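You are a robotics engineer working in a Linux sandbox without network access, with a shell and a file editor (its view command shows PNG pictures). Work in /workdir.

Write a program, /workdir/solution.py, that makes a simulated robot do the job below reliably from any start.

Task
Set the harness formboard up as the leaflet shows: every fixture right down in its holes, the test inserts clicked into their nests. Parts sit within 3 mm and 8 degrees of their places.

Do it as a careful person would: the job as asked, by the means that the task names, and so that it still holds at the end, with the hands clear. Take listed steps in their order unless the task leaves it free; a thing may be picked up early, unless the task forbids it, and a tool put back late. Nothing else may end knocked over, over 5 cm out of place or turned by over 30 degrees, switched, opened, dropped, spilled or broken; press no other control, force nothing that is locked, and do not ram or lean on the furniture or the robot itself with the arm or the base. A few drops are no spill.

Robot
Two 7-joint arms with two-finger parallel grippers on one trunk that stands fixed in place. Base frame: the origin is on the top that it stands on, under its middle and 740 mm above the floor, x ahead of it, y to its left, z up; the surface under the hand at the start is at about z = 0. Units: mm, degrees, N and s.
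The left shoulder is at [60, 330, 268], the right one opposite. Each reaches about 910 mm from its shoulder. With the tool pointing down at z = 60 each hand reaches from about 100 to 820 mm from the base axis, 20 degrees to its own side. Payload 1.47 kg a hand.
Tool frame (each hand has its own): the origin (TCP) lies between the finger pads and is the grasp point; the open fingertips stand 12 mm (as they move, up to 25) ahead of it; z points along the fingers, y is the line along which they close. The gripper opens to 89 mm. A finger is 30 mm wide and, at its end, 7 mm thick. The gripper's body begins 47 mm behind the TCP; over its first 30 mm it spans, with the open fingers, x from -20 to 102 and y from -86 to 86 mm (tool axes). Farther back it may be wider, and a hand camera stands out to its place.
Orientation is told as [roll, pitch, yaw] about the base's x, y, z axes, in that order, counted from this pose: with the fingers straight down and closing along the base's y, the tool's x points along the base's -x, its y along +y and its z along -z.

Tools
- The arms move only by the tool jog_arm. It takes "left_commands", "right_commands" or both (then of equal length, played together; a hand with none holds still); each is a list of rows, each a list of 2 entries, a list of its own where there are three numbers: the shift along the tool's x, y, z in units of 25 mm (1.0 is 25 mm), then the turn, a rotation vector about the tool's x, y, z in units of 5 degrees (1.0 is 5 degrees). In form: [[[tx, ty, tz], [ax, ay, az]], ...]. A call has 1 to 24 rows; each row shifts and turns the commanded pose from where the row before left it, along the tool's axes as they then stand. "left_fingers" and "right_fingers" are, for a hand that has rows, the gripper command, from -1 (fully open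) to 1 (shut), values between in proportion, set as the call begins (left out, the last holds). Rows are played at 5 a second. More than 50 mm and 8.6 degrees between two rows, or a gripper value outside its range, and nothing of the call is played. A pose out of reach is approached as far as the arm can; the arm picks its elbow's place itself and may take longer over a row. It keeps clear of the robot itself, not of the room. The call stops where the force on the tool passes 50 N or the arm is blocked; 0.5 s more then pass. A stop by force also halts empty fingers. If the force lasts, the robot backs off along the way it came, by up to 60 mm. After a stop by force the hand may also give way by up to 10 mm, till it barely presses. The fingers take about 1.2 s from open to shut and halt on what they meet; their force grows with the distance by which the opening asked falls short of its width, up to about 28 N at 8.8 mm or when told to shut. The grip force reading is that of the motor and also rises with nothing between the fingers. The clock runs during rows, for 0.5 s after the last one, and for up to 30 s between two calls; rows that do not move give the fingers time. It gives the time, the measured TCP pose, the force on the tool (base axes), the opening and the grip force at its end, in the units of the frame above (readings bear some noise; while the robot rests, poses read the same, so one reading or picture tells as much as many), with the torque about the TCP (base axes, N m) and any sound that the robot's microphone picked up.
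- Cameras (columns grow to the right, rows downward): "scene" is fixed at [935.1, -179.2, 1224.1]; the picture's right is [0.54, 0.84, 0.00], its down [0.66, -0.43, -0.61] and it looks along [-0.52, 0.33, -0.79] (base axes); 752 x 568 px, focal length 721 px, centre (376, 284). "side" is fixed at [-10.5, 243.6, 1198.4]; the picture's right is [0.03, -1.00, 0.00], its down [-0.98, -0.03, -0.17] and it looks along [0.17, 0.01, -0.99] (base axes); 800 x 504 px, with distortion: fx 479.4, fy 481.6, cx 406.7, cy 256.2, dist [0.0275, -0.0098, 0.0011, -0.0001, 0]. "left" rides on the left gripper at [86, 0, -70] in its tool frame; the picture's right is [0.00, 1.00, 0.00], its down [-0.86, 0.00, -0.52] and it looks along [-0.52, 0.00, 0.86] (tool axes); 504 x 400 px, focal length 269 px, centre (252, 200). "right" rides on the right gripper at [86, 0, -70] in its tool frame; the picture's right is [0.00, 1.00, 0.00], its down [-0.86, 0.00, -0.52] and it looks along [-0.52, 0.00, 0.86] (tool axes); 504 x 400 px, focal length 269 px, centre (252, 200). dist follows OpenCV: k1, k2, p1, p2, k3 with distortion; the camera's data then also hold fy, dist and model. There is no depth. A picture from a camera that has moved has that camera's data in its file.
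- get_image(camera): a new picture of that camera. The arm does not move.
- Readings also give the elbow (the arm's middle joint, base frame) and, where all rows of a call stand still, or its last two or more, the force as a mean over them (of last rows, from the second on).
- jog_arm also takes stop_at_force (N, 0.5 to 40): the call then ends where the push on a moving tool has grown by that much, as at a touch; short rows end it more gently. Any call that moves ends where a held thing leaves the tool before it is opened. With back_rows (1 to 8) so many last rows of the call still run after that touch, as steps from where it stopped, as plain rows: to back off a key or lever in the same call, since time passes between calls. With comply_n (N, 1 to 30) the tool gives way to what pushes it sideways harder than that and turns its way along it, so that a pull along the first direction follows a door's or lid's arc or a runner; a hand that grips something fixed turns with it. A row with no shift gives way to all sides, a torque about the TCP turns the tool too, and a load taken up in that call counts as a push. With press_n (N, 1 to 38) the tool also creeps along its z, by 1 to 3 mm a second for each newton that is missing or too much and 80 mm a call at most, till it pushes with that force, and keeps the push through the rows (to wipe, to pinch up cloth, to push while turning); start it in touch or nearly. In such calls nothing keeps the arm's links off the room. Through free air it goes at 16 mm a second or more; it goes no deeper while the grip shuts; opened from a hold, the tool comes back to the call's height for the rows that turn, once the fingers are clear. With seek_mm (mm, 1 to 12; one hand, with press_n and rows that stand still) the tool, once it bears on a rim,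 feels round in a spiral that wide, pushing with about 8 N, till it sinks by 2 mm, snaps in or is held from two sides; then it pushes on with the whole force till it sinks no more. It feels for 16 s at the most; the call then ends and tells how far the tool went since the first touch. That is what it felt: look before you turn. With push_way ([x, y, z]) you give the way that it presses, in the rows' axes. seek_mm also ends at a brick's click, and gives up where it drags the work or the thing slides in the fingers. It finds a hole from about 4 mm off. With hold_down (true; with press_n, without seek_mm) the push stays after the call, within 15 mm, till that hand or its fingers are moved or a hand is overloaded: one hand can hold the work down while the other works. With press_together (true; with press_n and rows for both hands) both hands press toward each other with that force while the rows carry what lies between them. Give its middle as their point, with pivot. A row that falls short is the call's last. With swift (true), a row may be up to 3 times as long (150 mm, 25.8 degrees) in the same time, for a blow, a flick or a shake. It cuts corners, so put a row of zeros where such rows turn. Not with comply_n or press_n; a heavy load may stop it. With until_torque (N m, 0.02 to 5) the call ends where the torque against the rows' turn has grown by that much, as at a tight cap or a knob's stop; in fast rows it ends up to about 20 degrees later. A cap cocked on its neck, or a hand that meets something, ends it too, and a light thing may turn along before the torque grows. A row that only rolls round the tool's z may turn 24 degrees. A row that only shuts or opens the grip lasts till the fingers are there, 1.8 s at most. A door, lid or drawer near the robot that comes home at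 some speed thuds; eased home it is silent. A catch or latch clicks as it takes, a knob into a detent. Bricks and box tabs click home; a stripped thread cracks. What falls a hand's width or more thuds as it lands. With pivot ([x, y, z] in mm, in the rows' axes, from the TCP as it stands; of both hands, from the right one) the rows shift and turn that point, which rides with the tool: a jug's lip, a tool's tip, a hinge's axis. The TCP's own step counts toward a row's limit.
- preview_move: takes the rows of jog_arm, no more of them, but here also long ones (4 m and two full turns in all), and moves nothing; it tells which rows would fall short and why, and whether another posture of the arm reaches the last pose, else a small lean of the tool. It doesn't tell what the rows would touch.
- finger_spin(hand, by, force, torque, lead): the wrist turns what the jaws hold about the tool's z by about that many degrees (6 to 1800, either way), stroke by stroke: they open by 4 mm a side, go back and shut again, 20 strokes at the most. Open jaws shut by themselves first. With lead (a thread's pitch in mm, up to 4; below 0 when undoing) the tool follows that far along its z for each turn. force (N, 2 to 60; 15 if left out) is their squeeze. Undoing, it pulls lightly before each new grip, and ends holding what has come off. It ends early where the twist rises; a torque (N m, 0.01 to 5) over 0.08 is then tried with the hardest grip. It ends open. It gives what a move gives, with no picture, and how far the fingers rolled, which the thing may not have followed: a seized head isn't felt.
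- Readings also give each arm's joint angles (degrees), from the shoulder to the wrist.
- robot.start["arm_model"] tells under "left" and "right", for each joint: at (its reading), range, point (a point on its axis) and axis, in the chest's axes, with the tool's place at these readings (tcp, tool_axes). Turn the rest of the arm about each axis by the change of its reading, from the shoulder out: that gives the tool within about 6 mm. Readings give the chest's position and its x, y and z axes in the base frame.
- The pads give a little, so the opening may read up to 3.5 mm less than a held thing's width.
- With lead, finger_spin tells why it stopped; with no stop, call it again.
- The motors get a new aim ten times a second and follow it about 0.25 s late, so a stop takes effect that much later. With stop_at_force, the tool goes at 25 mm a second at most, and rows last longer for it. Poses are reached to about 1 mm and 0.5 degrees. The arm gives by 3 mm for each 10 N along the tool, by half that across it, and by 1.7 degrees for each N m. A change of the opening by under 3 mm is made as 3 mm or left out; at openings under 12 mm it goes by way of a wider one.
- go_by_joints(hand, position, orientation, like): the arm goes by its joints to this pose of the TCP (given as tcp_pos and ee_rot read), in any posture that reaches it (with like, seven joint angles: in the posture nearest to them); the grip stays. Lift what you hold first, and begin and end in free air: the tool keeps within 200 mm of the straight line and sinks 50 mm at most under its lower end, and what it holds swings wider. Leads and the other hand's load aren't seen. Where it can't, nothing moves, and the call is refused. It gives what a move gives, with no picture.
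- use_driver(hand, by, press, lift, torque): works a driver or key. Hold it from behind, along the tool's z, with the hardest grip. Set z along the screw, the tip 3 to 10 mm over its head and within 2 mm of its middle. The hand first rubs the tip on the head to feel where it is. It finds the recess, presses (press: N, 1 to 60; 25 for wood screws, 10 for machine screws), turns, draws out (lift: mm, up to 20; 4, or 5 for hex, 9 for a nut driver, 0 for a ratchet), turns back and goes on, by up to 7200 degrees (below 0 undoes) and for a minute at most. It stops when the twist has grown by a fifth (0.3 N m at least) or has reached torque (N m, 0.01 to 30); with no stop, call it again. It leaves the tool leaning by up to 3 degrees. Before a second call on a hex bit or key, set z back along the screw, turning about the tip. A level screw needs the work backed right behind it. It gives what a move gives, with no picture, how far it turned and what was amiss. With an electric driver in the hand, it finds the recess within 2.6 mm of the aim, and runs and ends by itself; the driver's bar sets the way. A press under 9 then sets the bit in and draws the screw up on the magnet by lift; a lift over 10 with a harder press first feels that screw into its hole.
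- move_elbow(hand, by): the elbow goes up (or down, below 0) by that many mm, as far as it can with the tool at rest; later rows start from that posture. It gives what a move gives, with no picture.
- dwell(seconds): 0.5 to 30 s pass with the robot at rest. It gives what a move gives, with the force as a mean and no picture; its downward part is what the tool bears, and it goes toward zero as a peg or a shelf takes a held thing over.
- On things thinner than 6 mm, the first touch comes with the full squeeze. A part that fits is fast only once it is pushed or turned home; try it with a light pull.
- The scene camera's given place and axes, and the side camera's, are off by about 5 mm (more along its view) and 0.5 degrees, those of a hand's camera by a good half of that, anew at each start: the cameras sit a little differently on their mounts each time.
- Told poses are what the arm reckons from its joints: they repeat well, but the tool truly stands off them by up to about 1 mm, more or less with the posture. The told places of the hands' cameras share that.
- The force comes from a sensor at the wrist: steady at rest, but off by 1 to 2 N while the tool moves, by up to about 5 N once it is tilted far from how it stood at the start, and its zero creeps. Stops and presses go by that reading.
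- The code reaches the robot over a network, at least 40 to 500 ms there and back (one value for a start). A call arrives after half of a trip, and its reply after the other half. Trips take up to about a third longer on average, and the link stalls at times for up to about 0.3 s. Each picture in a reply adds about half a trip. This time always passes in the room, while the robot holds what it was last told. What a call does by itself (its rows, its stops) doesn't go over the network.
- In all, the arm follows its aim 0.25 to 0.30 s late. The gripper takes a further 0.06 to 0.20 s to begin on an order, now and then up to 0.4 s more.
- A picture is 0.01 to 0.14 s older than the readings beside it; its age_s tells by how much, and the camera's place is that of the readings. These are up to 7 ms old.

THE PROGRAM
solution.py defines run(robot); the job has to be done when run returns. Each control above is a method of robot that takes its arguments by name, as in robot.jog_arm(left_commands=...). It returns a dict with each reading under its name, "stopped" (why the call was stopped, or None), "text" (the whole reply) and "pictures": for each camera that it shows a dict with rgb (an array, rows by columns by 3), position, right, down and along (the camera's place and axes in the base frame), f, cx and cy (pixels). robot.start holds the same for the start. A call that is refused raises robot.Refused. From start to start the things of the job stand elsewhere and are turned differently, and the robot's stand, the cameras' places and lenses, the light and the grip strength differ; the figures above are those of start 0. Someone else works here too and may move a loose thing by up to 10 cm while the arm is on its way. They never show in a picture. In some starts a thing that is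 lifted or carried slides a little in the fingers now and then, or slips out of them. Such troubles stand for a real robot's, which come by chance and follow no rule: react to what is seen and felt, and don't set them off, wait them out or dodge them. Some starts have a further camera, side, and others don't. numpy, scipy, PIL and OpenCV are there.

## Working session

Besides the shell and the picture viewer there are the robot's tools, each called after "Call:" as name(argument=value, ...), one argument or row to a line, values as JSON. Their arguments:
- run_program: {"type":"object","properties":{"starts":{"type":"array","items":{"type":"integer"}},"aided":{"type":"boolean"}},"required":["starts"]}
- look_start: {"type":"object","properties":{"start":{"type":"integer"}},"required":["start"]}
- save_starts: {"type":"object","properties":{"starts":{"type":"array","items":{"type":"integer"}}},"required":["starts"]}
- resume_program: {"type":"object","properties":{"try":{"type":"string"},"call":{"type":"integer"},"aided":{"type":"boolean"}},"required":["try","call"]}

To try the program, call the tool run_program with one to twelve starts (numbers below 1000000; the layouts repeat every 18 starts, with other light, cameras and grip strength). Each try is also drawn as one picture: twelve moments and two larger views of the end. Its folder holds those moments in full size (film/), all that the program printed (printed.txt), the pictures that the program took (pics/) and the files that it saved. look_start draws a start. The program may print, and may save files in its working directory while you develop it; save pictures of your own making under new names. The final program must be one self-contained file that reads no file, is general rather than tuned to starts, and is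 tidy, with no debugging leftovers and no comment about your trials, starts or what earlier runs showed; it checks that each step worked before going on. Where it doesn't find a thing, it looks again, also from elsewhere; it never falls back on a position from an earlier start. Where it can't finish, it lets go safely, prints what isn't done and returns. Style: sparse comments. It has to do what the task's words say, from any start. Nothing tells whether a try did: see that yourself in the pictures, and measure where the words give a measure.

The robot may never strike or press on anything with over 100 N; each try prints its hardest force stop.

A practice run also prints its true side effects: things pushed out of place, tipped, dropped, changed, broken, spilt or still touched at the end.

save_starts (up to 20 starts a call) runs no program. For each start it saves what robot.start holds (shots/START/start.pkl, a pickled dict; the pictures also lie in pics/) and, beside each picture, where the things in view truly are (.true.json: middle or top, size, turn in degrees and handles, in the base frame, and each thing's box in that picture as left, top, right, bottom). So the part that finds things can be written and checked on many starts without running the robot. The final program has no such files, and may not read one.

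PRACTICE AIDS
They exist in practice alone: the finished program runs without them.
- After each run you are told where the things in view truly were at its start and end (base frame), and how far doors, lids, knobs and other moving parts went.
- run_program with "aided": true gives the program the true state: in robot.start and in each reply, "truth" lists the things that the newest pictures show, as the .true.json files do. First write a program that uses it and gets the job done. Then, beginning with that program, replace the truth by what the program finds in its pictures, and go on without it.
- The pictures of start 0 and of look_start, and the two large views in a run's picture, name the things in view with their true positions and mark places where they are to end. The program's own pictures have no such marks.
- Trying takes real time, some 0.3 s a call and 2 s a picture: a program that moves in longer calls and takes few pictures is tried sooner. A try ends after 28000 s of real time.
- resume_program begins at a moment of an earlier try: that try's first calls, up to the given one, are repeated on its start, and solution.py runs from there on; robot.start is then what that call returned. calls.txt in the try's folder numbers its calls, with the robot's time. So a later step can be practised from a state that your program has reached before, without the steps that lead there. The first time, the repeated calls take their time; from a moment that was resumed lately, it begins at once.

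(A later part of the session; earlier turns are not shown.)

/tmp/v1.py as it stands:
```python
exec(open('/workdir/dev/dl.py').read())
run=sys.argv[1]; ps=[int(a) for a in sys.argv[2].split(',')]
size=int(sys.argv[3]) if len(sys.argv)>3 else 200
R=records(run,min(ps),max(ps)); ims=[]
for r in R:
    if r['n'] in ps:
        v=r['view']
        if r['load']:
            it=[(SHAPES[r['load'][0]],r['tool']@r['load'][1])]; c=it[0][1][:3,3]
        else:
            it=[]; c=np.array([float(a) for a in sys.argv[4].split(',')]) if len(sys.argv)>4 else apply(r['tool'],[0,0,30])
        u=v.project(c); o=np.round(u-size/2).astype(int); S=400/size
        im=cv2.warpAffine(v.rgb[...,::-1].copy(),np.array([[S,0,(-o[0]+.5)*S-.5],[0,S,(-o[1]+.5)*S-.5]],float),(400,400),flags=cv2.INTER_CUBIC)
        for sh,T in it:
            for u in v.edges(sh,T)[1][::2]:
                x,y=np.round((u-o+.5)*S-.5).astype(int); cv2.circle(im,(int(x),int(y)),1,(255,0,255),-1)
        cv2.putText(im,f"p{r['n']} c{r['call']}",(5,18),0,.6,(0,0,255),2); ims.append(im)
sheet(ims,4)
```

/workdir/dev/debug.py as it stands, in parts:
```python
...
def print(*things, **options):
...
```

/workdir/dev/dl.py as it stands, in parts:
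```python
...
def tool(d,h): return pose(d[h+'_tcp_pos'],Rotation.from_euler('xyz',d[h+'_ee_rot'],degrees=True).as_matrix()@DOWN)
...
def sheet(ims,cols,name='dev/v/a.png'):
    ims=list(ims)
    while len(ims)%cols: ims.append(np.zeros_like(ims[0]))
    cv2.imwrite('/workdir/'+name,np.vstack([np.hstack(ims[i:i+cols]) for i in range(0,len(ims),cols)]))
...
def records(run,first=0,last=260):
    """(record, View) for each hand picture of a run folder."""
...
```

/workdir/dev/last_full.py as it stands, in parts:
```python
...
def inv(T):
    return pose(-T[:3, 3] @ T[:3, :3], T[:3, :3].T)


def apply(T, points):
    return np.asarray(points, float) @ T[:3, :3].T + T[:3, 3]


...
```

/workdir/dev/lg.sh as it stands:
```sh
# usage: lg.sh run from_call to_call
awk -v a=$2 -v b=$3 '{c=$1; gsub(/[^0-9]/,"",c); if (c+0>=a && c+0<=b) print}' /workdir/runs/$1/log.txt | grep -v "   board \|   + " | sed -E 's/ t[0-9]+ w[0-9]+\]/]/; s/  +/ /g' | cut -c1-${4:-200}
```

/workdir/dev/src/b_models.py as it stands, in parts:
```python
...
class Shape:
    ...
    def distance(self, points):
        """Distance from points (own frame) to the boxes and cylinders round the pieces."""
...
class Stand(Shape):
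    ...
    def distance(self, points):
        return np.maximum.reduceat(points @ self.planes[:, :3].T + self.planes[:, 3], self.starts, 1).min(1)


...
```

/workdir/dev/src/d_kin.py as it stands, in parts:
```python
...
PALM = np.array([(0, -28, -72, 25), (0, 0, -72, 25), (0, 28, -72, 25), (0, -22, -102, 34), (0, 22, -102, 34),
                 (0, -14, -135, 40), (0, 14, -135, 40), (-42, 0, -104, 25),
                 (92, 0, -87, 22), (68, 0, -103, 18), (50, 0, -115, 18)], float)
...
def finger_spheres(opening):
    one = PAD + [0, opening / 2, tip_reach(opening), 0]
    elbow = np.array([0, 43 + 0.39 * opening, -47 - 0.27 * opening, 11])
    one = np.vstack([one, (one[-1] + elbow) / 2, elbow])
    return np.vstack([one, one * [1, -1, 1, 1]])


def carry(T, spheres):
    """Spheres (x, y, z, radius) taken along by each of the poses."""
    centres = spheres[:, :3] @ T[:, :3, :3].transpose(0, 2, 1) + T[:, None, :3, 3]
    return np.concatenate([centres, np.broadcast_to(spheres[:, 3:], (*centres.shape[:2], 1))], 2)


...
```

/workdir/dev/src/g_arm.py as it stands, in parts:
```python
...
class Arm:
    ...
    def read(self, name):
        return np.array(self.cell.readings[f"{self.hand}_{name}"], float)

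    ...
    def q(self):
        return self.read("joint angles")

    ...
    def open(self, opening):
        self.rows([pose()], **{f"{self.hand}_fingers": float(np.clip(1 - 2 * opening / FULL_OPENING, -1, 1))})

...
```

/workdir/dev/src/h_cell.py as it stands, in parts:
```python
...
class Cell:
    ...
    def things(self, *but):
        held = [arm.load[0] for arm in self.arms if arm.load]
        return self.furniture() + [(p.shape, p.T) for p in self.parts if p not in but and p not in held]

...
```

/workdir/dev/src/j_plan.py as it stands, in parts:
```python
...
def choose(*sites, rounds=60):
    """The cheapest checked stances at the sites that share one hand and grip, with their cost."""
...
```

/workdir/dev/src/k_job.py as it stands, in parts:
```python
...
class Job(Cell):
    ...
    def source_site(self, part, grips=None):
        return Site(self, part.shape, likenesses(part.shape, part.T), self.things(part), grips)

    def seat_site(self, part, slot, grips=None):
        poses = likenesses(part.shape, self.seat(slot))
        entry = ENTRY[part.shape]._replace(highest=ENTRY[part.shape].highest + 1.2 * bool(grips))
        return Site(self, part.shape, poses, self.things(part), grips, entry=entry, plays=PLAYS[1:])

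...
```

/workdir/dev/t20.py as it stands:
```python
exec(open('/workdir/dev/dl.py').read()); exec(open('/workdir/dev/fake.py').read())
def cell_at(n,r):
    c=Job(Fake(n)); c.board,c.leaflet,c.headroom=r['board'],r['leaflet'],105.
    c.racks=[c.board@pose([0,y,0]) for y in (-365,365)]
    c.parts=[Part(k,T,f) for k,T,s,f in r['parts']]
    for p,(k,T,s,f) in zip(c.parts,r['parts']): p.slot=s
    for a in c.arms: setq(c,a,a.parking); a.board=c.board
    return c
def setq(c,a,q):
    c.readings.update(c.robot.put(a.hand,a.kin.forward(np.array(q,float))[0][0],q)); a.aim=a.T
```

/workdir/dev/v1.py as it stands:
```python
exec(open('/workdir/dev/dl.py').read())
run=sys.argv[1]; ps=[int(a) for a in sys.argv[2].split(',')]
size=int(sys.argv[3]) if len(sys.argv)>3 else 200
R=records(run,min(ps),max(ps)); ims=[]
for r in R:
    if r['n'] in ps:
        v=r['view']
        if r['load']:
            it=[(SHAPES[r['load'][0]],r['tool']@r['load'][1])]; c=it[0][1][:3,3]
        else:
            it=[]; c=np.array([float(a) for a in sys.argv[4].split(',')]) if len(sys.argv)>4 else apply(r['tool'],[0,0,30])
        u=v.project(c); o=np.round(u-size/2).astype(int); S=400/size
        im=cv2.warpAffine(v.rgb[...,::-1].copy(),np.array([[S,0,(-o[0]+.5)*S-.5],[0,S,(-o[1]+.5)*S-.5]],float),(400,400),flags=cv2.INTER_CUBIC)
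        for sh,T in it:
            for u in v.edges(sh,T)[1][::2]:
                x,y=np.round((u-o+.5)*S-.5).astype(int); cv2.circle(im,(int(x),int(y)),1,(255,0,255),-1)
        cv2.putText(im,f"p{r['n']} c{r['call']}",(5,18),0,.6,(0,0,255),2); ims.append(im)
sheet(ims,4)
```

Call:
run_program(
  starts=[47,46,49,50,44,33,36,19,22,25,30],
)

```text
start 47: the program ran to its end; ended at 1711 s after 961 calls; force stops 0; side effects: none; picture: runs/021_start47/film.png
truly, at the start (base frame, mm): orange routing fork middle [178.0, 454.0, 8.0], turned 66.0 degrees; orange routing fork middle [189.0, 193.0, 32.0], turned 101.0 degrees; blue routing fork middle [111.0, 132.0, 32.0], turned -48.0 degrees; blue routing fork middle [219.0, 589.0, 32.0], turned -73.0 degrees; blue routing fork middle [301.0, 525.0, 32.0], turned -105.0 degrees; blue routing fork middle [400.0, 571.0, 32.0], turned 77.0 degrees; corner post middle [456.0, 568.0, 29.0], turned 140.0 degrees; corner sleeve middle [156.0, -84.0, 13.0], turned 151.0 degrees; corner post middle [475.0, 177.0, 29.0], turned 10.0 degrees; corner sleeve middle [332.0, -415.0, 13.0], turned 0.0 degrees; red connector nest middle [400.0, -218.0, 15.0], turned -177.0 degrees; green connector nest middle [240.0, -275.0, 20.0], turned -90.0 degrees; yellow connector nest middle [321.0, -217.0, 15.0], turned -1.0 degrees; test insert middle [391.0, -457.0, 11.0], turned 73.0 degrees; test insert middle [296.0, -333.0, 27.0], turned -55.0 degrees; test insert middle [387.0, -325.0, 27.0], turned -75.0 degrees
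truly, at the end (base frame, mm): orange routing fork middle [325.0, 175.0, 48.0], turned -90.0 degrees; orange routing fork middle [325.0, 110.0, 48.0], turned -90.0 degrees; blue routing fork middle [290.0, 15.0, 48.0], turned 52.0 degrees; blue routing fork middle [360.0, 15.0, 48.0], turned -51.0 degrees; blue routing fork middle [400.0, -90.0, 48.0], turned -90.0 degrees; blue routing fork middle [250.0, -90.0, 48.0], turned -90.0 degrees; corner post middle [379.0, -42.0, 45.0], turned 79.0 degrees; corner sleeve middle [379.0, -41.0, 51.0], turned 39.0 degrees; corner post middle [271.0, -42.0, 45.0], turned 30.0 degrees; corner sleeve middle [271.0, -42.0, 51.0], turned 119.0 degrees; red connector nest middle [325.0, 250.0, 32.0], turned 90.0 degrees; green connector nest middle [400.0, -153.0, 32.0], turned -90.0 degrees; yellow connector nest middle [250.0, -153.0, 32.0], turned -90.0 degrees; test insert middle [250.0, -158.0, 52.0], turned -90.0 degrees; test insert middle [400.0, -158.0, 52.0], turned 90.0 degrees; test insert middle [325.0, 255.0, 52.0], turned -90.0 degrees
All parts are seated.

start 46: the program ran to its end; ended at 1435 s after 800 calls; force stops 1, the hardest at 50 N; side effects: none; picture: runs/021_start46/film.png
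truly, at the start (base frame, mm): orange routing fork middle [434.0, 160.0, 8.0], turned -29.0 degrees; orange routing fork middle [181.0, 11.0, 32.0], turned -2.0 degrees; blue routing fork middle [267.0, 4.0, 21.0], turned 95.0 degrees; blue routing fork middle [3.0, 145.0, 32.0], turned 75.0 degrees; blue routing fork middle [379.0, 267.0, 32.0], turned -157.0 degrees; blue routing fork middle [450.0, 10.0, 32.0], turned -14.0 degrees; corner post middle [343.0, 6.0, 21.0], turned -78.0 degrees; corner sleeve middle [267.0, -645.0, 29.0], turned 92.0 degrees; corner post middle [5.0, -95.0, 29.0], turned -34.0 degrees; corner sleeve middle [394.0, -512.0, 13.0], turned -116.0 degrees; red connector nest middle [300.0, -575.0, 20.0], turned -90.0 degrees; green connector nest middle [190.0, -575.0, 20.0], turned -90.0 degrees; yellow connector nest middle [245.0, -575.0, 20.0], turned -90.0 degrees; test insert middle [425.0, -699.0, 14.0], turned -14.0 degrees; test insert middle [195.0, -730.0, 11.0], turned -59.0 degrees; test insert middle [278.0, -728.0, 11.0], turned 151.0 degrees
truly, at the end (base frame, mm): orange routing fork middle [275.0, -190.0, 48.0], turned -90.0 degrees; orange routing fork middle [275.0, -125.0, 48.0], turned 90.0 degrees; blue routing fork middle [200.0, -390.0, 48.0], turned -89.0 degrees; blue routing fork middle [351.0, -390.0, 48.0], turned 90.0 degrees; blue routing fork middle [240.0, -285.0, 48.0], turned 52.0 degrees; blue routing fork middle [310.0, -285.0, 48.0], turned -52.0 degrees; corner post middle [329.0, -342.0, 45.0], turned -170.0 degrees; corner sleeve middle [221.0, -341.0, 51.0], turned 90.0 degrees; corner post middle [221.0, -341.0, 45.0], turned 45.0 degrees; corner sleeve middle [328.0, -341.0, 51.0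], turned 163.0 degrees; red connector nest middle [275.0, -50.0, 32.0], turned 90.0 degrees; green connector nest middle [350.0, -453.0, 32.0], turned -89.0 degrees; yellow connector nest middle [201.0, -453.0, 32.0], turned -90.0 degrees; test insert middle [275.0, -45.0, 52.0], turned -90.0 degrees; test insert middle [201.0, -458.0, 52.0], turned -91.0 degrees; test insert middle [350.0, -458.0, 52.0], turned 92.0 degrees
All parts are seated.

start 49: the program ran to its end; ended at 1392 s after 754 calls; force stops 0; side effects: none; picture: runs/021_start49/film.png
truly, at the start (base frame, mm): orange routing fork middle [91.0, 53.0, 32.0], turned -150.0 degrees; orange routing fork middle [351.0, 316.0, 32.0], turned 55.0 degrees; blue routing fork middle [381.0, 66.0, 32.0], turned -113.0 degrees; blue routing fork middle [389.0, 303.0, 8.0], turned -86.0 degrees; blue routing fork middle [77.0, 155.0, 8.0], turned 5.0 degrees; blue routing fork middle [508.0, 11.0, 32.0], turned -166.0 degrees; corner post middle [154.0, 161.0, 9.0], turned 103.0 degrees; corner sleeve middle [163.0, -442.0, 13.0], turned 66.0 degrees; corner post middle [245.0, 264.0, 29.0], turned 120.0 degrees; corner sleeve middle [455.0, -627.0, 13.0], turned -165.0 degrees; red connector nest middle [350.0, -525.0, 20.0], turned -90.0 degrees; green connector nest middle [176.0, -561.0, 16.0], turned -49.0 degrees; yellow connector nest middle [295.0, -525.0, 20.0], turned -90.0 degrees; test insert middle [368.0, -704.0, 11.0], turned 44.0 degrees; test insert middle [153.0, -641.0, 11.0], turned -27.0 degrees; test insert middle [264.0, -674.0, 11.0], turned 99.0 degrees
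truly, at the end (base frame, mm): orange routing fork middle [325.0, -75.0, 48.0], turned 90.0 degrees; orange routing fork middle [325.0, -140.0, 48.0], turned 90.0 degrees; blue routing fork middle [400.0, -340.0, 48.0], turned 90.0 degrees; blue routing fork middle [361.0, -235.0, 48.0], turned -52.0 degrees; blue routing fork middle [289.0, -235.0, 48.0], turned -128.0 degrees; blue routing fork middle [250.0, -340.0, 48.0], turned 90.0 degrees; corner post middle [379.0, -292.0, 45.0], turned 125.0 degrees; corner sleeve middle [270.0, -292.0, 51.0], turned 146.0 degrees; corner post middle [271.0, -292.0, 45.0], turned 49.0 degrees; corner sleeve middle [380.0, -293.0, 51.0], turned 164.0 degrees; red connector nest middle [325.0, 0.0, 32.0], turned 89.0 degrees; green connector nest middle [400.0, -403.0, 32.0], turned -90.0 degrees; yellow connector nest middle [250.0, -403.0, 32.0], turned -90.0 degrees; test insert middle [325.0, 5.0, 52.0], turned 89.0 degrees; test insert middle [250.0, -408.0, 52.0], turned -90.0 degrees; test insert middle [400.0, -408.0, 52.0], turned 90.0 degrees
All parts are seated.

start 50: the program ran to its end; ended at 1701 s after 926 calls; force stops 0; side effects: none; picture: runs/021_start50/film.png
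truly, at the start (base frame, mm): orange routing fork middle [259.0, 314.0, 32.0], turned -20.0 degrees; orange routing fork middle [100.0, -33.0, 32.0], turned -59.0 degrees; blue routing fork middle [307.0, 68.0, 32.0], turned -104.0 degrees; blue routing fork middle [479.0, -8.0, 32.0], turned -19.0 degrees; blue routing fork middle [533.0, 150.0, 32.0], turned -121.0 degrees; blue routing fork middle [493.0, 215.0, 8.0], turned 37.0 degrees; corner post middle [80.0, 149.0, 29.0], turned -14.0 degrees; corner sleeve middle [455.0, -300.0, 13.0], turned -128.0 degrees; corner post middle [421.0, 268.0, 29.0], turned 56.0 degrees; corner sleeve middle [190.0, -387.0, 13.0], turned 15.0 degrees; red connector nest middle [466.0, -527.0, 15.0], turned -44.0 degrees; green connector nest middle [240.0, -525.0, 20.0], turned -90.0 degrees; yellow connector nest middle [295.0, -525.0, 20.0], turned -90.0 degrees; test insert middle [351.0, -682.0, 14.0], turned -63.0 degrees; test insert middle [234.0, -626.0, 27.0], turned 145.0 degrees; test insert middle [309.0, -605.0, 31.0], turned -117.0 degrees
truly, at the end (base frame, mm): orange routing fork middle [325.0, -140.0, 48.0], turned 90.0 degrees; orange routing fork middle [325.0, -75.0, 48.0], turned -90.0 degrees; blue routing fork middle [360.0, -235.0, 48.0], turned 128.0 degrees; blue routing fork middle [250.0, -340.0, 48.0], turned 91.0 degrees; blue routing fork middle [400.0, -340.0, 48.0], turned 90.0 degrees; blue routing fork middle [289.0, -235.0, 48.0], turned 52.0 degrees; corner post middle [379.0, -292.0, 45.0], turned 76.0 degrees; corner sleeve middle [378.0, -292.0, 51.0], turned 179.0 degrees; corner post middle [271.0, -291.0, 45.0], turned 75.0 degrees; corner sleeve middle [271.0, -291.0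, 51.0], turned -45.0 degrees; red connector nest middle [325.0, 0.0, 32.0], turned 90.0 degrees; green connector nest middle [400.0, -403.0, 32.0], turned -90.0 degrees; yellow connector nest middle [251.0, -403.0, 32.0], turned -90.0 degrees; test insert middle [251.0, -408.0, 52.0], turned 90.0 degrees; test insert middle [400.0, -408.0, 52.0], turned 90.0 degrees; test insert middle [325.0, 5.0, 52.0], turned 90.0 degrees
All parts are seated.

start 44: the program ran to its end; ended at 1441 s after 803 calls; force stops 0; side effects: none; picture: runs/021_start44/film.png
truly, at the start (base frame, mm): orange routing fork middle [502.0, 664.0, 32.0], turned -126.0 degrees; orange routing fork middle [513.0, 365.0, 32.0], turned 94.0 degrees; blue routing fork middle [325.0, 717.0, 32.0], turned 27.0 degrees; blue routing fork middle [364.0, 452.0, 32.0], turned -79.0 degrees; blue routing fork middle [148.0, 565.0, 32.0], turned 41.0 degrees; blue routing fork middle [162.0, 396.0, 32.0], turned -107.0 degrees; corner post middle [126.0, 681.0, 29.0], turned -151.0 degrees; corner sleeve middle [478.0, -60.0, 13.0], turned -3.0 degrees; corner post middle [235.0, 465.0, 29.0], turned -22.0 degrees; corner sleeve middle [156.0, -220.0, 13.0], turned -61.0 degrees; red connector nest middle [350.0, -125.0, 20.0], turned -90.0 degrees; green connector nest middle [240.0, -125.0, 20.0], turned -90.0 degrees; yellow connector nest middle [295.0, -125.0, 20.0], turned -90.0 degrees; test insert middle [356.0, -281.0, 11.0], turned 123.0 degrees; test insert middle [183.0, -291.0, 11.0], turned -3.0 degrees; test insert middle [266.0, -293.0, 11.0], turned -140.0 degrees
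truly, at the end (base frame, mm): orange routing fork middle [325.0, 325.0, 48.0], turned 90.0 degrees; orange routing fork middle [325.0, 260.0, 48.0], turned -90.0 degrees; blue routing fork middle [360.0, 165.0, 48.0], turned 128.0 degrees; blue routing fork middle [400.0, 60.0, 48.0], turned -90.0 degrees; blue routing fork middle [250.0, 60.0, 48.0], turned -89.0 degrees; blue routing fork middle [289.0, 165.0, 48.0], turned -128.0 degrees; corner post middle [379.0, 108.0, 45.0], turned 23.0 degrees; corner sleeve middle [272.0, 109.0, 51.0], turned -32.0 degrees; corner post middle [272.0, 109.0, 45.0], turned -105.0 degrees; corner sleeve middle [378.0, 108.0, 51.0], turned -53.0 degrees; red connector nest middle [325.0, 400.0, 32.0], turned 90.0 degrees; green connector nest middle [400.0, -3.0, 32.0], turned -89.0 degrees; yellow connector nest middle [250.0, -3.0, 32.0], turned -90.0 degrees; test insert middle [325.0, 405.0, 52.0], turned 90.0 degrees; test insert middle [400.0, -8.0, 52.0], turned -89.0 degrees; test insert middle [250.0, -8.0, 52.0], turned -90.0 degrees
All parts are seated.

start 33: the program ran to its end; ended at 2087 s after 1092 calls; force stops 0; side effects: none; picture: runs/021_start33/film.png
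truly, at the start (base frame, mm): orange routing fork middle [119.0, 637.0, 32.0], turned 149.0 degrees; orange routing fork middle [351.0, 559.0, 32.0], turned -56.0 degrees; blue routing fork middle [115.0, 775.0, 32.0], turned -12.0 degrees; blue routing fork middle [477.0, 775.0, 32.0], turned 130.0 degrees; blue routing fork middle [179.0, 558.0, 32.0], turned -1.0 degrees; blue routing fork middle [464.0, 823.0, 32.0], turned 105.0 degrees; corner post middle [563.0, 516.0, 29.0], turned 147.0 degrees; corner sleeve middle [422.0, -52.0, 29.0], turned 149.0 degrees; corner post middle [514.0, 509.0, 29.0], turned -51.0 degrees; corner sleeve middle [219.0, -193.0, 13.0], turned 68.0 degrees; red connector nest middle [411.0, 32.0, 15.0], turned 178.0 degrees; green connector nest middle [240.0, -25.0, 20.0], turned -90.0 degrees; yellow connector nest middle [295.0, -25.0, 20.0], turned -90.0 degrees; test insert middle [439.0, -145.0, 27.0], turned -32.0 degrees; test insert middle [347.0, -30.0, 27.0], turned 92.0 degrees; test insert middle [324.0, -91.0, 27.0], turned 156.0 degrees
truly, at the end (base frame, mm): orange routing fork middle [325.0, 425.0, 48.0], turned 90.0 degrees; orange routing fork middle [325.0, 360.0, 48.0], turned -90.0 degrees; blue routing fork middle [290.0, 265.0, 48.0], turned -128.0 degrees; blue routing fork middle [400.0, 160.0, 48.0], turned 91.0 degrees; blue routing fork middle [250.0, 160.0, 48.0], turned -90.0 degrees; blue routing fork middle [361.0, 265.0, 48.0], turned -51.0 degrees; corner post middle [271.0, 209.0, 45.0], turned 8.0 degrees; corner sleeve middle [271.0, 209.0, 51.0], turned 83.0 degrees; corner post middle [378.0, 209.0, 45.0], turned -126.0 degrees; corner sleeve middle [378.0, 208.0, 51.0], turned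 155.0 degrees; red connector nest middle [325.0, 500.0, 32.0], turned 91.0 degrees; green connector nest middle [400.0, 97.0, 32.0], turned -89.0 degrees; yellow connector nest middle [250.0, 97.0, 32.0], turned -90.0 degrees; test insert middle [325.0, 505.0, 52.0], turned 91.0 degrees; test insert middle [400.0, 92.0, 52.0], turned 91.0 degrees; test insert middle [250.0, 92.0, 52.0], turned 90.0 degrees
All parts are seated.

start 36: the program ran to its end; ended at 2206 s after 1040 calls; force stops 0; side effects: none; picture: runs/021_start36/film.png
truly, at the start (base frame, mm): orange routing fork middle [17.0, 569.0, 32.0], turned 115.0 degrees; orange routing fork middle [513.0, 686.0, 32.0], turned 14.0 degrees; blue routing fork middle [345.0, 742.0, 32.0], turned 178.0 degrees; blue routing fork middle [522.0, 528.0, 32.0], turned 164.0 degrees; blue routing fork middle [112.0, 655.0, 32.0], turned -179.0 degrees; blue routing fork middle [231.0, 788.0, 32.0], turned -168.0 degrees; corner post middle [367.0, 510.0, 29.0], turned 129.0 degrees; corner sleeve middle [431.0, -59.0, 13.0], turned 53.0 degrees; corner post middle [132.0, 768.0, 29.0], turned 127.0 degrees; corner sleeve middle [252.0, -152.0, 29.0], turned -58.0 degrees; red connector nest middle [300.0, -75.0, 20.0], turned -90.0 degrees; green connector nest middle [132.0, -127.0, 15.0], turned 86.0 degrees; yellow connector nest middle [245.0, -75.0, 20.0], turned -90.0 degrees; test insert middle [345.0, -227.0, 11.0], turned 78.0 degrees; test insert middle [143.0, -229.0, 11.0], turned -178.0 degrees; test insert middle [213.0, -249.0, 11.0], turned -123.0 degrees
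truly, at the end (base frame, mm): orange routing fork middle [275.0, 375.0, 48.0], turned 90.0 degrees; orange routing fork middle [275.0, 310.0, 48.0], turned -91.0 degrees; blue routing fork middle [239.0, 215.0, 48.0], turned 52.0 degrees; blue routing fork middle [350.0, 110.0, 48.0], turned 90.0 degrees; blue routing fork middle [311.0, 215.0, 48.0], turned 129.0 degrees; blue routing fork middle [200.0, 110.0, 48.0], turned -90.0 degrees; corner post middle [329.0, 158.0, 45.0], turned -38.0 degrees; corner sleeve middle [221.0, 159.0, 51.0], turned -57.0 degrees; corner post middle [221.0, 158.0, 45.0], turned -125.0 degrees; corner sleeve middle [329.0, 158.0, 51.0], turned 104.0 degrees; red connector nest middle [275.0, 450.0, 32.0], turned 90.0 degrees; green connector nest middle [350.0, 47.0, 32.0], turned -90.0 degrees; yellow connector nest middle [200.0, 47.0, 32.0], turned -90.0 degrees; test insert middle [350.0, 42.0, 52.0], turned 90.0 degrees; test insert middle [200.0, 42.0, 52.0], turned -90.0 degrees; test insert middle [275.0, 455.0, 52.0], turned 90.0 degrees
All parts are seated.

start 19: the program ran to its end; ended at 1771 s after 940 calls; force stops 0; side effects: none; picture: runs/021_start19/film.png
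truly, at the start (base frame, mm): orange routing fork middle [207.0, 594.0, 32.0], turned 85.0 degrees; orange routing fork middle [124.0, 399.0, 32.0], turned 123.0 degrees; blue routing fork middle [49.0, 418.0, 32.0], turned -94.0 degrees; blue routing fork middle [379.0, 361.0, 8.0], turned -179.0 degrees; blue routing fork middle [95.0, 207.0, 32.0], turned 63.0 degrees; blue routing fork middle [569.0, 463.0, 32.0], turned -136.0 degrees; corner post middle [163.0, 547.0, 9.0], turned 88.0 degrees; corner sleeve middle [317.0, -367.0, 13.0], turned -105.0 degrees; corner post middle [400.0, 591.0, 29.0], turned 88.0 degrees; corner sleeve middle [459.0, -159.0, 13.0], turned 97.0 degrees; red connector nest middle [350.0, -225.0, 20.0], turned -90.0 degrees; green connector nest middle [24.0, -133.0, 16.0], turned -84.0 degrees; yellow connector nest middle [255.0, -166.0, 15.0], turned -179.0 degrees; test insert middle [391.0, -311.0, 27.0], turned 62.0 degrees; test insert middle [188.0, -294.0, 11.0], turned 98.0 degrees; test insert middle [258.0, -296.0, 27.0], turned 38.0 degrees
truly, at the end (base frame, mm): orange routing fork middle [325.0, 160.0, 48.0], turned -90.0 degrees; orange routing fork middle [325.0, 225.0, 48.0], turned 91.0 degrees; blue routing fork middle [250.0, -40.0, 48.0], turned 88.0 degrees; blue routing fork middle [290.0, 65.0, 48.0], turned 52.0 degrees; blue routing fork middle [400.0, -40.0, 48.0], turned 90.0 degrees; blue routing fork middle [360.0, 65.0, 48.0], turned 128.0 degrees; corner post middle [379.0, 8.0, 45.0], turned 75.0 degrees; corner sleeve middle [272.0, 8.0, 51.0], turned 177.0 degrees; corner post middle [271.0, 8.0, 45.0], turned -92.0 degrees; corner sleeve middle [379.0, 9.0, 51.0], turned -38.0 degrees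; red connector nest middle [325.0, 300.0, 32.0], turned 90.0 degrees; green connector nest middle [400.0, -103.0, 32.0], turned -90.0 degrees; yellow connector nest middle [250.0, -103.0, 32.0], turned -90.0 degrees; test insert middle [250.0, -108.0, 52.0], turned 90.0 degrees; test insert middle [400.0, -108.0, 52.0], turned 90.0 degrees; test insert middle [325.0, 305.0, 52.0], turned -90.0 degrees
All parts are seated.

start 22: the program ran to its end; ended at 1520 s after 853 calls; force stops 0; side effects: none; picture: runs/021_start22/film.png
truly, at the start (base frame, mm): orange routing fork middle [113.0, 165.0, 8.0], turned 179.0 degrees; orange routing fork middle [452.0, 198.0, 32.0], turned -174.0 degrees; blue routing fork middle [121.0, -166.0, 32.0], turned -100.0 degrees; blue routing fork middle [66.0, 224.0, 32.0], turned -141.0 degrees; blue routing fork middle [305.0, 253.0, 32.0], turned -77.0 degrees; blue routing fork middle [32.0, -127.0, 32.0], turned -159.0 degrees; corner post middle [514.0, 169.0, 29.0], turned 172.0 degrees; corner sleeve middle [378.0, -675.0, 29.0], turned 88.0 degrees; corner post middle [366.0, 17.0, 29.0], turned -100.0 degrees; corner sleeve middle [97.0, -646.0, 13.0], turned 56.0 degrees; red connector nest middle [300.0, -575.0, 20.0], turned -90.0 degrees; green connector nest middle [57.0, -480.0, 16.0], turned 91.0 degrees; yellow connector nest middle [245.0, -575.0, 20.0], turned -90.0 degrees; test insert middle [266.0, -691.0, 27.0], turned -71.0 degrees; test insert middle [126.0, -692.0, 11.0], turned -5.0 degrees; test insert middle [258.0, -632.0, 27.0], turned -81.0 degrees
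truly, at the end (base frame, mm): orange routing fork middle [275.0, -190.0, 48.0], turned -90.0 degrees; orange routing fork middle [275.0, -125.0, 48.0], turned 90.0 degrees; blue routing fork middle [311.0, -285.0, 48.0], turned 128.0 degrees; blue routing fork middle [200.0, -390.0, 48.0], turned -90.0 degrees; blue routing fork middle [350.0, -390.0, 48.0], turned 90.0 degrees; blue routing fork middle [240.0, -285.0, 48.0], turned -129.0 degrees; corner post middle [329.0, -342.0, 45.0], turned -159.0 degrees; corner sleeve middle [221.0, -341.0, 51.0], turned 135.0 degrees; corner post middle [221.0, -342.0, 45.0], turned -9.0 degrees; corner sleeve middle [329.0, -342.0, 51.0], turned 155.0 degrees; red connector nest middle [275.0, -50.0, 32.0], turned 92.0 degrees; green connector nest middle [350.0, -453.0, 32.0], turned -90.0 degrees; yellow connector nest middle [201.0, -453.0, 32.0], turned -90.0 degrees; test insert middle [275.0, -45.0, 52.0], turned 92.0 degrees; test insert middle [350.0, -458.0, 52.0], turned 89.0 degrees; test insert middle [201.0, -458.0, 52.0], turned -90.0 degrees
All parts are seated.

start 25: the program ran to its end; ended at 1749 s after 971 calls; force stops 0; side effects: none; picture: runs/021_start25/film.png
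truly, at the start (base frame, mm): orange routing fork middle [432.0, 296.0, 8.0], turned -38.0 degrees; orange routing fork middle [27.0, 141.0, 32.0], turned -119.0 degrees; blue routing fork middle [76.0, -11.0, 32.0], turned 179.0 degrees; blue routing fork middle [100.0, -120.0, 32.0], turned 96.0 degrees; blue routing fork middle [275.0, 466.0, 32.0], turned 60.0 degrees; blue routing fork middle [532.0, 247.0, 32.0], turned -19.0 degrees; corner post middle [46.0, 218.0, 29.0], turned -70.0 degrees; corner sleeve middle [291.0, -446.0, 29.0], turned 27.0 degrees; corner post middle [106.0, 413.0, 29.0], turned -12.0 degrees; corner sleeve middle [149.0, -548.0, 13.0], turned 107.0 degrees; red connector nest middle [300.0, -375.0, 20.0], turned -90.0 degrees; green connector nest middle [190.0, -375.0, 20.0], turned -90.0 degrees; yellow connector nest middle [245.0, -375.0, 20.0], turned -90.0 degrees; test insert middle [397.0, -530.0, 11.0], turned -127.0 degrees; test insert middle [198.0, -445.0, 27.0], turned 47.0 degrees; test insert middle [263.0, -531.0, 11.0], turned 50.0 degrees
truly, at the end (base frame, mm): orange routing fork middle [275.0, 75.0, 48.0], turned 90.0 degrees; orange routing fork middle [275.0, 10.0, 48.0], turned 90.0 degrees; blue routing fork middle [239.0, -85.0, 48.0], turned 52.0 degrees; blue routing fork middle [350.0, -190.0, 48.0], turned -90.0 degrees; blue routing fork middle [200.0, -190.0, 48.0], turned -90.0 degrees; blue routing fork middle [310.0, -84.0, 48.0], turned -51.0 degrees; corner post middle [329.0, -142.0, 45.0], turned 3.0 degrees; corner sleeve middle [221.0, -142.0, 51.0], turned 129.0 degrees; corner post middle [221.0, -142.0, 45.0], turned -150.0 degrees; corner sleeve middle [329.0, -141.0, 51.0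], turned -158.0 degrees; red connector nest middle [275.0, 150.0, 32.0], turned 90.0 degrees; green connector nest middle [350.0, -253.0, 32.0], turned -90.0 degrees; yellow connector nest middle [200.0, -253.0, 32.0], turned -90.0 degrees; test insert middle [275.0, 155.0, 52.0], turned 89.0 degrees; test insert middle [350.0, -258.0, 52.0], turned -90.0 degrees; test insert middle [200.0, -258.0, 52.0], turned 90.0 degrees
All parts are seated.

start 30: the program ran to its end; ended at 1767 s after 983 calls; force stops 0; side effects: none; picture: runs/021_start30/film.png
truly, at the start (base frame, mm): orange routing fork middle [241.0, 404.0, 21.0], turned 90.0 degrees; orange routing fork middle [178.0, 517.0, 8.0], turned -75.0 degrees; blue routing fork middle [492.0, 578.0, 8.0], turned -24.0 degrees; blue routing fork middle [453.0, 277.0, 32.0], turned -20.0 degrees; blue routing fork middle [484.0, 413.0, 32.0], turned -18.0 degrees; blue routing fork middle [165.0, 626.0, 32.0], turned 2.0 degrees; corner post middle [227.0, 611.0, 29.0], turned -38.0 degrees; corner sleeve middle [180.0, -94.0, 13.0], turned 65.0 degrees; corner post middle [403.0, 406.0, 21.0], turned 28.0 degrees; corner sleeve middle [403.0, -163.0, 29.0], turned -5.0 degrees; red connector nest middle [350.0, -175.0, 20.0], turned -90.0 degrees; green connector nest middle [240.0, -175.0, 20.0], turned -90.0 degrees; yellow connector nest middle [295.0, -175.0, 20.0], turned -90.0 degrees; test insert middle [395.0, -344.0, 11.0], turned 1.0 degrees; test insert middle [342.0, -300.0, 27.0], turned -91.0 degrees; test insert middle [325.0, -239.0, 27.0], turned 62.0 degrees
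truly, at the end (base frame, mm): orange routing fork middle [325.0, 210.0, 48.0], turned -90.0 degrees; orange routing fork middle [325.0, 275.0, 48.0], turned -90.0 degrees; blue routing fork middle [361.0, 115.0, 48.0], turned -51.0 degrees; blue routing fork middle [400.0, 10.0, 48.0], turned -92.0 degrees; blue routing fork middle [250.0, 10.0, 48.0], turned -90.0 degrees; blue routing fork middle [290.0, 115.0, 48.0], turned -128.0 degrees; corner post middle [379.0, 58.0, 45.0], turned -149.0 degrees; corner sleeve middle [271.0, 59.0, 51.0], turned -71.0 degrees; corner post middle [271.0, 59.0, 45.0], turned 76.0 degrees; corner sleeve middle [378.0, 58.0, 51.0], turned -35.0 degrees; red connector nest middle [325.0, 350.0, 32.0], turned 90.0 degrees; green connector nest middle [400.0, -53.0, 32.0], turned -89.0 degrees; yellow connector nest middle [250.0, -53.0, 32.0], turned -89.0 degrees; test insert middle [325.0, 355.0, 52.0], turned -90.0 degrees; test insert middle [250.0, -58.0, 52.0], turned -89.0 degrees; test insert middle [400.0, -58.0, 52.0], turned 91.0 degrees
All parts are seated.
```

```bash
cd /workdir; cp solution.py dev/solution_021.py; for s in 47 46 49 50 44 33 36 19 22 25 30; do echo == $s $(tail -1 runs/021_start$s/log.txt | cut -c1-60); grep "TROUBLE\|nudge\|make room\|Traceback" runs/021_start$s/log.txt | sed -E 's/ t[0-9]+ w[0-9]+\]/]/; s/TROUBLE //' | cut -c1-150 | head -12; done; grep -n "50 N\|passed\|force" runs/021_start46/log.txt | cut -c1-260
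```

```text
== 47 [c918 p129 t1711 w2157] PRINT All parts are seated.
[c605 p87] the sleeve was not gripped
[c680 p99] nudge orange fork left [189.23 403.48  31.12] [-0.49 -0.09 -0.87] [-6.77 38.41  0.  ]
== 46 [c763 p114 t1434 w1912] PRINT All parts are seated.
== 49 [c719 p104 t1392 w1714] PRINT All parts are seated.
== 50 [c887 p129 t1701 w2211] PRINT All parts are seated.
[c586 p92] the sleeve was not gripped
[c602 p95] the sleeve was not gripped
[c621 p98] the sleeve was not gripped
== 44 [c766 p116 t1441 w1834] PRINT All parts are seated.
== 33 [c1053 p172 t2087 w2748] PRINT All parts are seated.
[c694 p100] the blue fork slipped out
== 36 [c994 p148 t2206 w2560] PRINT All parts are seated.
[c359 p61] the left arm was stopped on its way: stopped (left hand): the held thing left the tool; the commanded pose is now the measured one
[c427 p73] the insert is not right down in its seat
[c593 p93] the left arm was stopped on its way: stopped (left hand): the held thing left the tool; the commanded pose is now the measured one
[c652 p102] the post did not come up
== 19 [c898 p129 t1771 w2208] PRINT All parts are seated.
== 22 [c815 p118 t1520 w2065] PRINT All parts are seated.
== 25 [c934 p124 t1749 w2314] PRINT All parts are seated.
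== 30 [c939 p137 t1767 w2251] PRINT All parts are seated.
[c533 p85] the left arm was stopped on its way: stopped (left hand): the held thing left the tool; the commanded pose is now the measured one
[c742 p108] the orange fork did not come up
189:[c683 p101 t1292 w1754]    + jog_arm {'stops so far': '1, the hardest at 50 N'}
190:[c683 p101 t1292 w1754]    * jog_arm stopped: stopped in row 1 (left hand): the force on the tool passed its limit at 50 N (the readings are from after the stop); the commanded pose is now the mea heard: None
191:[c684 p101 t1293 w1755]    + dwell {'stops so far': '1, the hardest at 50 N'}
192:[c685 p101 t1294 w1756]    + jog_arm {'stops so far': '1, the hardest at 50 N'}
193:[c686 p101 t1295 w1757]    + jog_arm {'stops so far': '1, the hardest at 50 N'}
194:[c687 p101 t1296 w1758]    + dwell {'stops so far': '1, the hardest at 50 N'}
198:[c689 p102 t1298 w1764]    + jog_arm {'stops so far': '1, the hardest at 50 N'}
199:[c690 p102 t1301 w1766]    + go_by_joints {'stops so far': '1, the hardest at 50 N'}
200:[c691 p102 t1303 w1768]    + go_by_joints {'stops so far': '1, the hardest at 50 N'}
201:[c692 p102 t1305 w1769]    + go_by_joints {'stops so far': '1, the hardest at 50 N'}
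202:[c693 p102 t1306 w1771]    + go_by_joints {'stops so far': '1, the hardest at 50 N'}
203:[c694 p102 t1308 w1773]    + go_by_joints {'stops so far': '1, the hardest at 50 N'}
204:[c695 p102 t1311 w1775]    + go_by_joints {'stops so far': '1, the hardest at 50 N'}
205:[c696 p102 t1313 w1777]    + go_by_joints {'stops so far': '1, the hardest at 50 N'}
206:[c697 p102 t1316 w1779]    + go_by_joints {'stops so far': '1, the hardest at 50 N'}
207:[c698 p102 t1318 w1780]    + go_by_joints {'stops so far': '1, the hardest at 50 N'}
208:[c699 p102 t1321 w1781]    + dwell {'stops so far': '1, the hardest at 50 N'}
210:[c701 p103 t1322 w1785]    + jog_arm {'stops so far': '1, the hardest at 50 N'}
211:[c702 p103 t1326 w1786]    + jog_arm {'stops so far': '1, the hardest at 50 N'}
212:[c703 p103 t1327 w1787]    + jog_arm {'stops so far': '1, the hardest at 50 N'}
213:[c704 p103 t1329 w1788]    + jog_arm {'stops so far': '1, the hardest at 50 N'}
215:[c705 p103 t1330 w1790]    + jog_arm {'stops so far': '1, the hardest at 50 N'}
216:[c706 p103 t1332 w1792]    + jog_arm {'stops so far': '1, the hardest at 50 N'}
217:[c707 p103 t1334 w1795]    + go_by_joints {'stops so far': '1, the hardest at 50 N'}
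218:[c708 p103 t1336 w1797]    + go_by_joints {'stops so far': '1, the hardest at 50 N'}
219:[c709 p103 t1338 w1801]    + jog_arm {'stops so far': '1, the hardest at 50 N'}
220:[c710 p103 t1341 w1802]    + dwell {'stops so far': '1, the hardest at 50 N'}
223:[c712 p104 t1342 w1806]    + jog_arm {'stops so far': '1, the hardest at 50 N'}
224:[c713 p104 t1343 w1809]    + jog_arm {'stops so far': '1, the hardest at 50 N'}
227:[c714 p104 t1346 w1810]    + jog_arm {'stops so far': '1, the hardest at 50 N'}
228:[c715 p104 t1347 w1811]    + dwell {'stops so far': '1, the hardest at 50 N'}
229:[c716 p104 t1348 w1812]    + jog_arm {'stops so far': '1, the hardest at 50 N'}
230:[c717 p104 t1350 w1814]    + jog_arm {'stops so far': '1, the hardest at 50 N'}
231:[c718 p104 t1351 w1814]    + dwell {'stops so far': '1, the hardest at 50 N'}
235:[c720 p105 t1352 w1820]    + jog_arm {'stops so far': '1, the hardest at 50 N'}
236:[c721 p105 t1355 w1822]    + go_by_joints {'stops so far': '1, the hardest at 50 N'}
237:[c722 p105 t1357 w1822]    + dwell {'stops so far': '1, the hardest at 50 N'}
239:[c724 p106 t1358 w1826]    + jog_arm {'stops so far': '1, the hardest at 50 N'}
240:[c725 p106 t1362 w1826]    + jog_arm {'stops so far': '1, the hardest at 50 N'}
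241:[c726 p106 t1363 w1827]    + jog_arm {'stops so far': '1, the hardest at 50 N'}
242:[c727 p106 t1365 w1829]    + jog_arm {'stops so far': '1, the hardest at 50 N'}
244:[c728 p106 t1366 w1830]    + jog_arm {'stops so far': '1, the hardest at 50 N'}
245:[c729 p106 t1368 w1832]    + jog_arm {'stops so far': '1, the hardest at 50 N'}
246:[c730 p106 t1370 w1837]    + go_by_joints {'stops so far': '1, the hardest at 50 N'}
247:[c731 p106 t1373 w1839]    + go_by_joints {'stops so far': '1, the hardest at 50 N'}
248:[c732 p106 t1374 w1842]    + jog_arm {'stops so far': '1, the hardest at 50 N'}
249:[c733 p106 t1377 w1843]    + dwell {'stops so far': '1, the hardest at 50 N'}
252:[c735 p107 t1378 w1846]    + jog_arm {'stops so far': '1, the hardest at 50 N'}
253:[c736 p107 t1380 w1848]    + jog_arm {'stops so far': '1, the hardest at 50 N'}
255:[c737 p107 t1381 w1874]    + jog_arm {'the right tool went since the first touch': '[0.4, -0.2, 0.1]', 'stops so far': '1, the hardest at 50 N'}
258:[c738 p107 t1399 w1876]    + jog_arm {'stops so far': '1, the hardest at 50 N'}
259:[c739 p107 t1401 w1877]    + dwell {'stops so far': '1, the hardest at 50 N'}
260:[c740 p107 t1402 w1879]    + jog_arm {'stops so far': '1, the hardest at 50 N'}
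261:[c741 p107 t1404 w1880]    + jog_arm {'stops so far': '1, the hardest at 50 N'}
262:[c742 p107 t1405 w1880]    + dwell {'stops so far': '1, the hardest at 50 N'}
265:[c744 p108 t1406 w1884]    + go_by_joints {'stops so far': '1, the hardest at 50 N'}
266:[c745 p108 t1408 w1884]    + dwell {'stops so far': '1, the hardest at 50 N'}
267:[c747 p109 t1409 w1887]    + go_by_joints {'stops so far': '1, the hardest at 50 N'}
268:[c748 p109 t1412 w1888]    + dwell {'stops so far': '1, the hardest at 50 N'}
269:[c750 p110 t1413 w1892]    + go_by_joints {'stops so far': '1, the hardest at 50 N'}
270:[c751 p110 t1415 w1893]    + dwell {'stops so far': '1, the hardest at 50 N'}
271:[c753 p111 t1416 w1896]    + go_by_joints {'stops so far': '1, the hardest at 50 N'}
272:[c754 p111 t1420 w1897]    + dwell {'stops so far': '1, the hardest at 50 N'}
273:[c756 p112 t1421 w1900]    + go_by_joints {'stops so far': '1, the hardest at 50 N'}
274:[c757 p112 t1423 w1901]    + dwell {'stops so far': '1, the hardest at 50 N'}
285:[c759 p113 t1424 w1906]    + go_by_joints {'stops so far': '1, the hardest at 50 N'}
286:[c760 p113 t1428 w1907]    + dwell {'stops so far': '1, the hardest at 50 N'}
289:[c762 p114 t1429 w1910]    + go_by_joints {'stops so far': '1, the hardest at 50 N'}
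290:[c763 p114 t1432 w1912]    + go_by_joints {'stops so far': '1, the hardest at 50 N'}
```

```bash
cd /workdir && sed -n 178,198p runs/021_start46/log.txt | grep -v "stops so far" | sed -E 's/  +/ /g' | cut -c1-330; echo; sh dev/lg.sh 021_start50 575 660 170; echo; sh dev/lg.sh 021_start47 596 630 170; python dev/v1.py 021_start46 100,101,102 220
```

```text
[c660 p98 t1258 w1713] lower [-0.31 0.01 13.93] True height 0.33 rise 0.5 [ 0.1 -0.3 -0.8]
[c660 p98 t1258 w1713] in [-0.37 -0.08 0.33] 0.33
[c666 p99 t1265 w1718] board [ 0.11 0.36 -0.19] 0.87
[c666 p99 t1265 w1719] sits blue fork 1 [-0.32 -0.07 -0.93] 0.28 0.83
[c666 p99 t1265 w1725] plan blue fork [450.3 10.25 31.62] [ 0. -0. 1.] slot 12 cost 1.0
[c670 p100 t1272 w1731] pick blue fork left 16 6.0 tilt 0 seen [0.34 0.16 0.1 ] 0.3 0.77 0.94 
[c674 p100 t1279 w1737] grasp True [ 0.08 -0.25 0.54] 16.0
[c680 p101 t1288 w1749] board [-0.12 0.93 0.36] 0.9
[c680 p101 t1288 w1749] load 1 [-0.32 0.05 0.13] [-0.17 0.47 -0.21] 0.75
[c682 p101 t1292 w1753] lower [-0.23 0.23 14.36] False height 6.56 rise 0.5 [ 0. -1.2 -1.2]
[c682 p101 t1292 w1753] in [-0.3 -0.64 6.56] 0.45
[c683 p101 t1292 w1754] * jog_arm stopped: stopped in row 1 (left hand): the force on the tool passed its limit at 50 N (the readings are from after the stop); the commanded pose is now the mea heard: None
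[c688 p102 t1298 w1759] board [-0.21 0.92 0.47] 0.93
[c688 p102 t1298 w1759] sits blue fork 1 [-0.04 -0.7 -0.58] 0.12 0.84
[c688 p102 t1298 w1762] plan blue fork [ 3.48 145.39 31.57] [-0. 0. 1.] slot 14 cost 1.9

[c579 p92] pick sleeve right 26.8 6.0 tilt 30 seen [-0.18 0.14 0.22] 0.5 0.61 0.86 
[c585 p92] grasp False [ 0.11 -0.41 3.8 ] 38.4
[c586 p92] TROUBLE the sleeve was not gripped
[c594 p94] inspect sleeve [ 189.57 -386.82 13.2 ] -> [ 189.5 -386.94 13.75] 0.63 2
[c594 p94] plan sleeve [ 189.52 -386.77 13.19] [-0. 0. 1.] slot 9 cost 2.9
[c598 p95] pick sleeve right 26.8 6.0 tilt 30 seen [ 0.12 -0.08 0.2 ] 0.7 0.66 0.89 
[c601 p95] grasp False [ 0.02 -0.27 3.83] 38.4
[c602 p95] TROUBLE the sleeve was not gripped
[c610 p97] inspect sleeve [ 189.52 -386.77 13.19] -> [ 189.38 -386.82 13.26] 0.65 2
[c610 p97] plan sleeve [ 189.54 -386.58 13.11] [-0. -0. 1.] slot 9 cost 2.9
[c614 p98] pick sleeve right 26.8 6.0 tilt 30 seen [-0.41 0.09 0.24] 0.4 0.59 0.86 
[c620 p98] grasp False [-0.97 0.28 3.79] 38.4
[c621 p98] TROUBLE the sleeve was not gripped
[c629 p100] inspect sleeve [ 189.54 -386.58 13.11] -> [ 189.31 -387.01 13.58] 0.63 2
[c629 p100] plan sleeve [ 189.34 -386.77 13.15] [-0. -0. 1.] slot 9 cost 3.0
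[c641 p101] pick sleeve left 26.8 3.0 tilt 15 seen [0.72 0.4 0.09] 0.3 0.63 0.85 
[c645 p101] grasp True [-0.04 -0.05 0.49] 26.8
[c651 p102] load 1 [ 0.4 -0.21 -1.36] [ 0.08 -0.97 0.06] 0.61

[c597 p87] pick sleeve right 26.8 6.0 tilt 0 seen [-0.14 -0.32 0.25] 0.6 0.66 0.93 
[c604 p87] grasp True [-0.53 0.26 0.07] 0.0
[c605 p87] TROUBLE the sleeve was not gripped
[c613 p89] inspect sleeve [ 332.08 -415.16 13.08] -> [ 315.69 -411.73 24.91] 0.08 2
[c625 p93] inspect sleeve [ 272.81 -472.32 14.6 ] -> [ 274.36 -471.14 14.32] 0.72 2
[c625 p93] plan sleeve [ 274.29 -471.02 13.35] [ 0. -0. 1.] slot 9 cost 1.3
[c629 p94] pick sleeve right 26.8 6.0 tilt 15 seen [ 0.18 -0.5 0.26] 0.8 0.64 0.95 
```

View /workdir/dev/v/a.png

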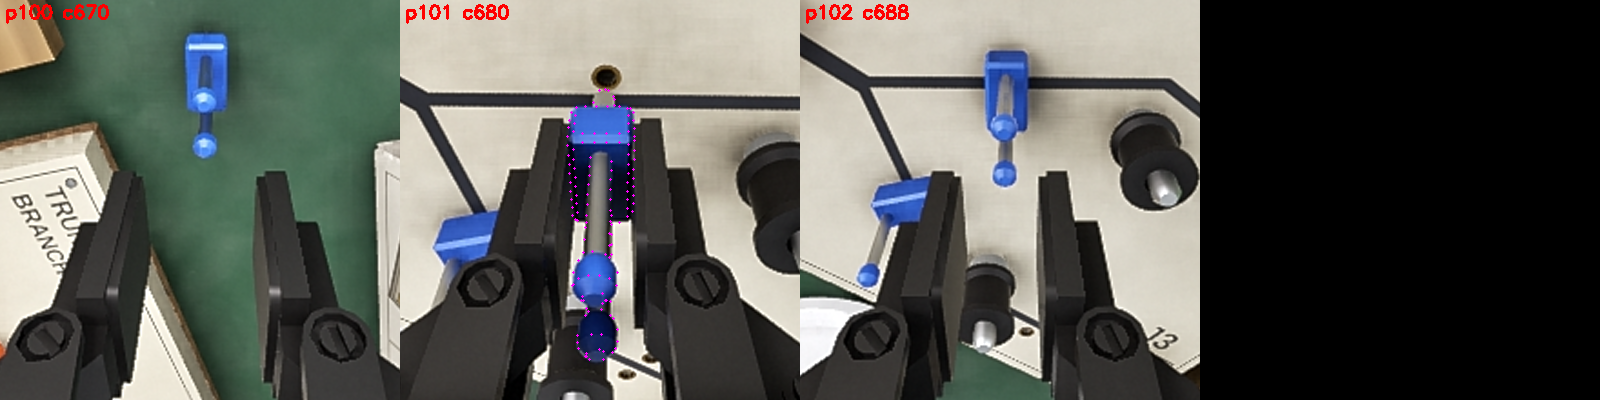

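```bash
cd /workdir && cat > /tmp/w3.py <<'E'
exec(open('/workdir/dev/t20.py').read())
R=records('021_start50',90,101)
for r in R:
    if r['n']==91:
        c=cell_at(14,[x for x in R if x['n']==92][0])
        part=min(c.parts,key=lambda q:np.linalg.norm(q.place-(189,-387,13)))
        src=c.source_site(part); seat=c.seat_site(part,9)
        cost,st=choose(src,seat); s=st[0]
        print(cost,s.arm.hand,s.width,s.play); print(s.tool.round(2))
        H=np.vstack([finger_spheres(s.width+2*s.play),PALM])
        W=carry(s.tool[None],H)[0]
        for sh,T in c.things():
            d=sh.distance(apply(inv(T),W[:,:3]))-W[:,3]
            if d.min()<15: print([k for k,v in globals().items() if v is sh][:1],T[:3,3],d.min().round(1),H[d.argmin()])
        print('floor',(W[:,2]-W[:,3]).min())
ims=[r['rgb'][...,::-1] for r in R if r['n'] in (92,93,95)]
sheet(ims,3)
E
python /tmp/w3.py
```

```text
2.7858944447176013 right 26.8 6.0
[[   0.86   -0.09   -0.5   188.75]
 [  -0.08   -1.      0.05 -386.74]
 [  -0.5     0.     -0.87   35.78]
 [   0.      0.      0.      1.  ]]
['BOARD'] [ 324.87 -199.48   -0.  ] 5.7 [ 11.5  -22.9   -5.01   3.5 ]
['INSERT'] [ 250.19 -407.59   52.  ] 8.8 [  0.   0. -72.  25.]
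['SLEEVE'] [ 189.57 -386.82   13.2 ] 6.2 [ 4.   22.9  11.99  3.5 ]
floor 7.490312115158222
```

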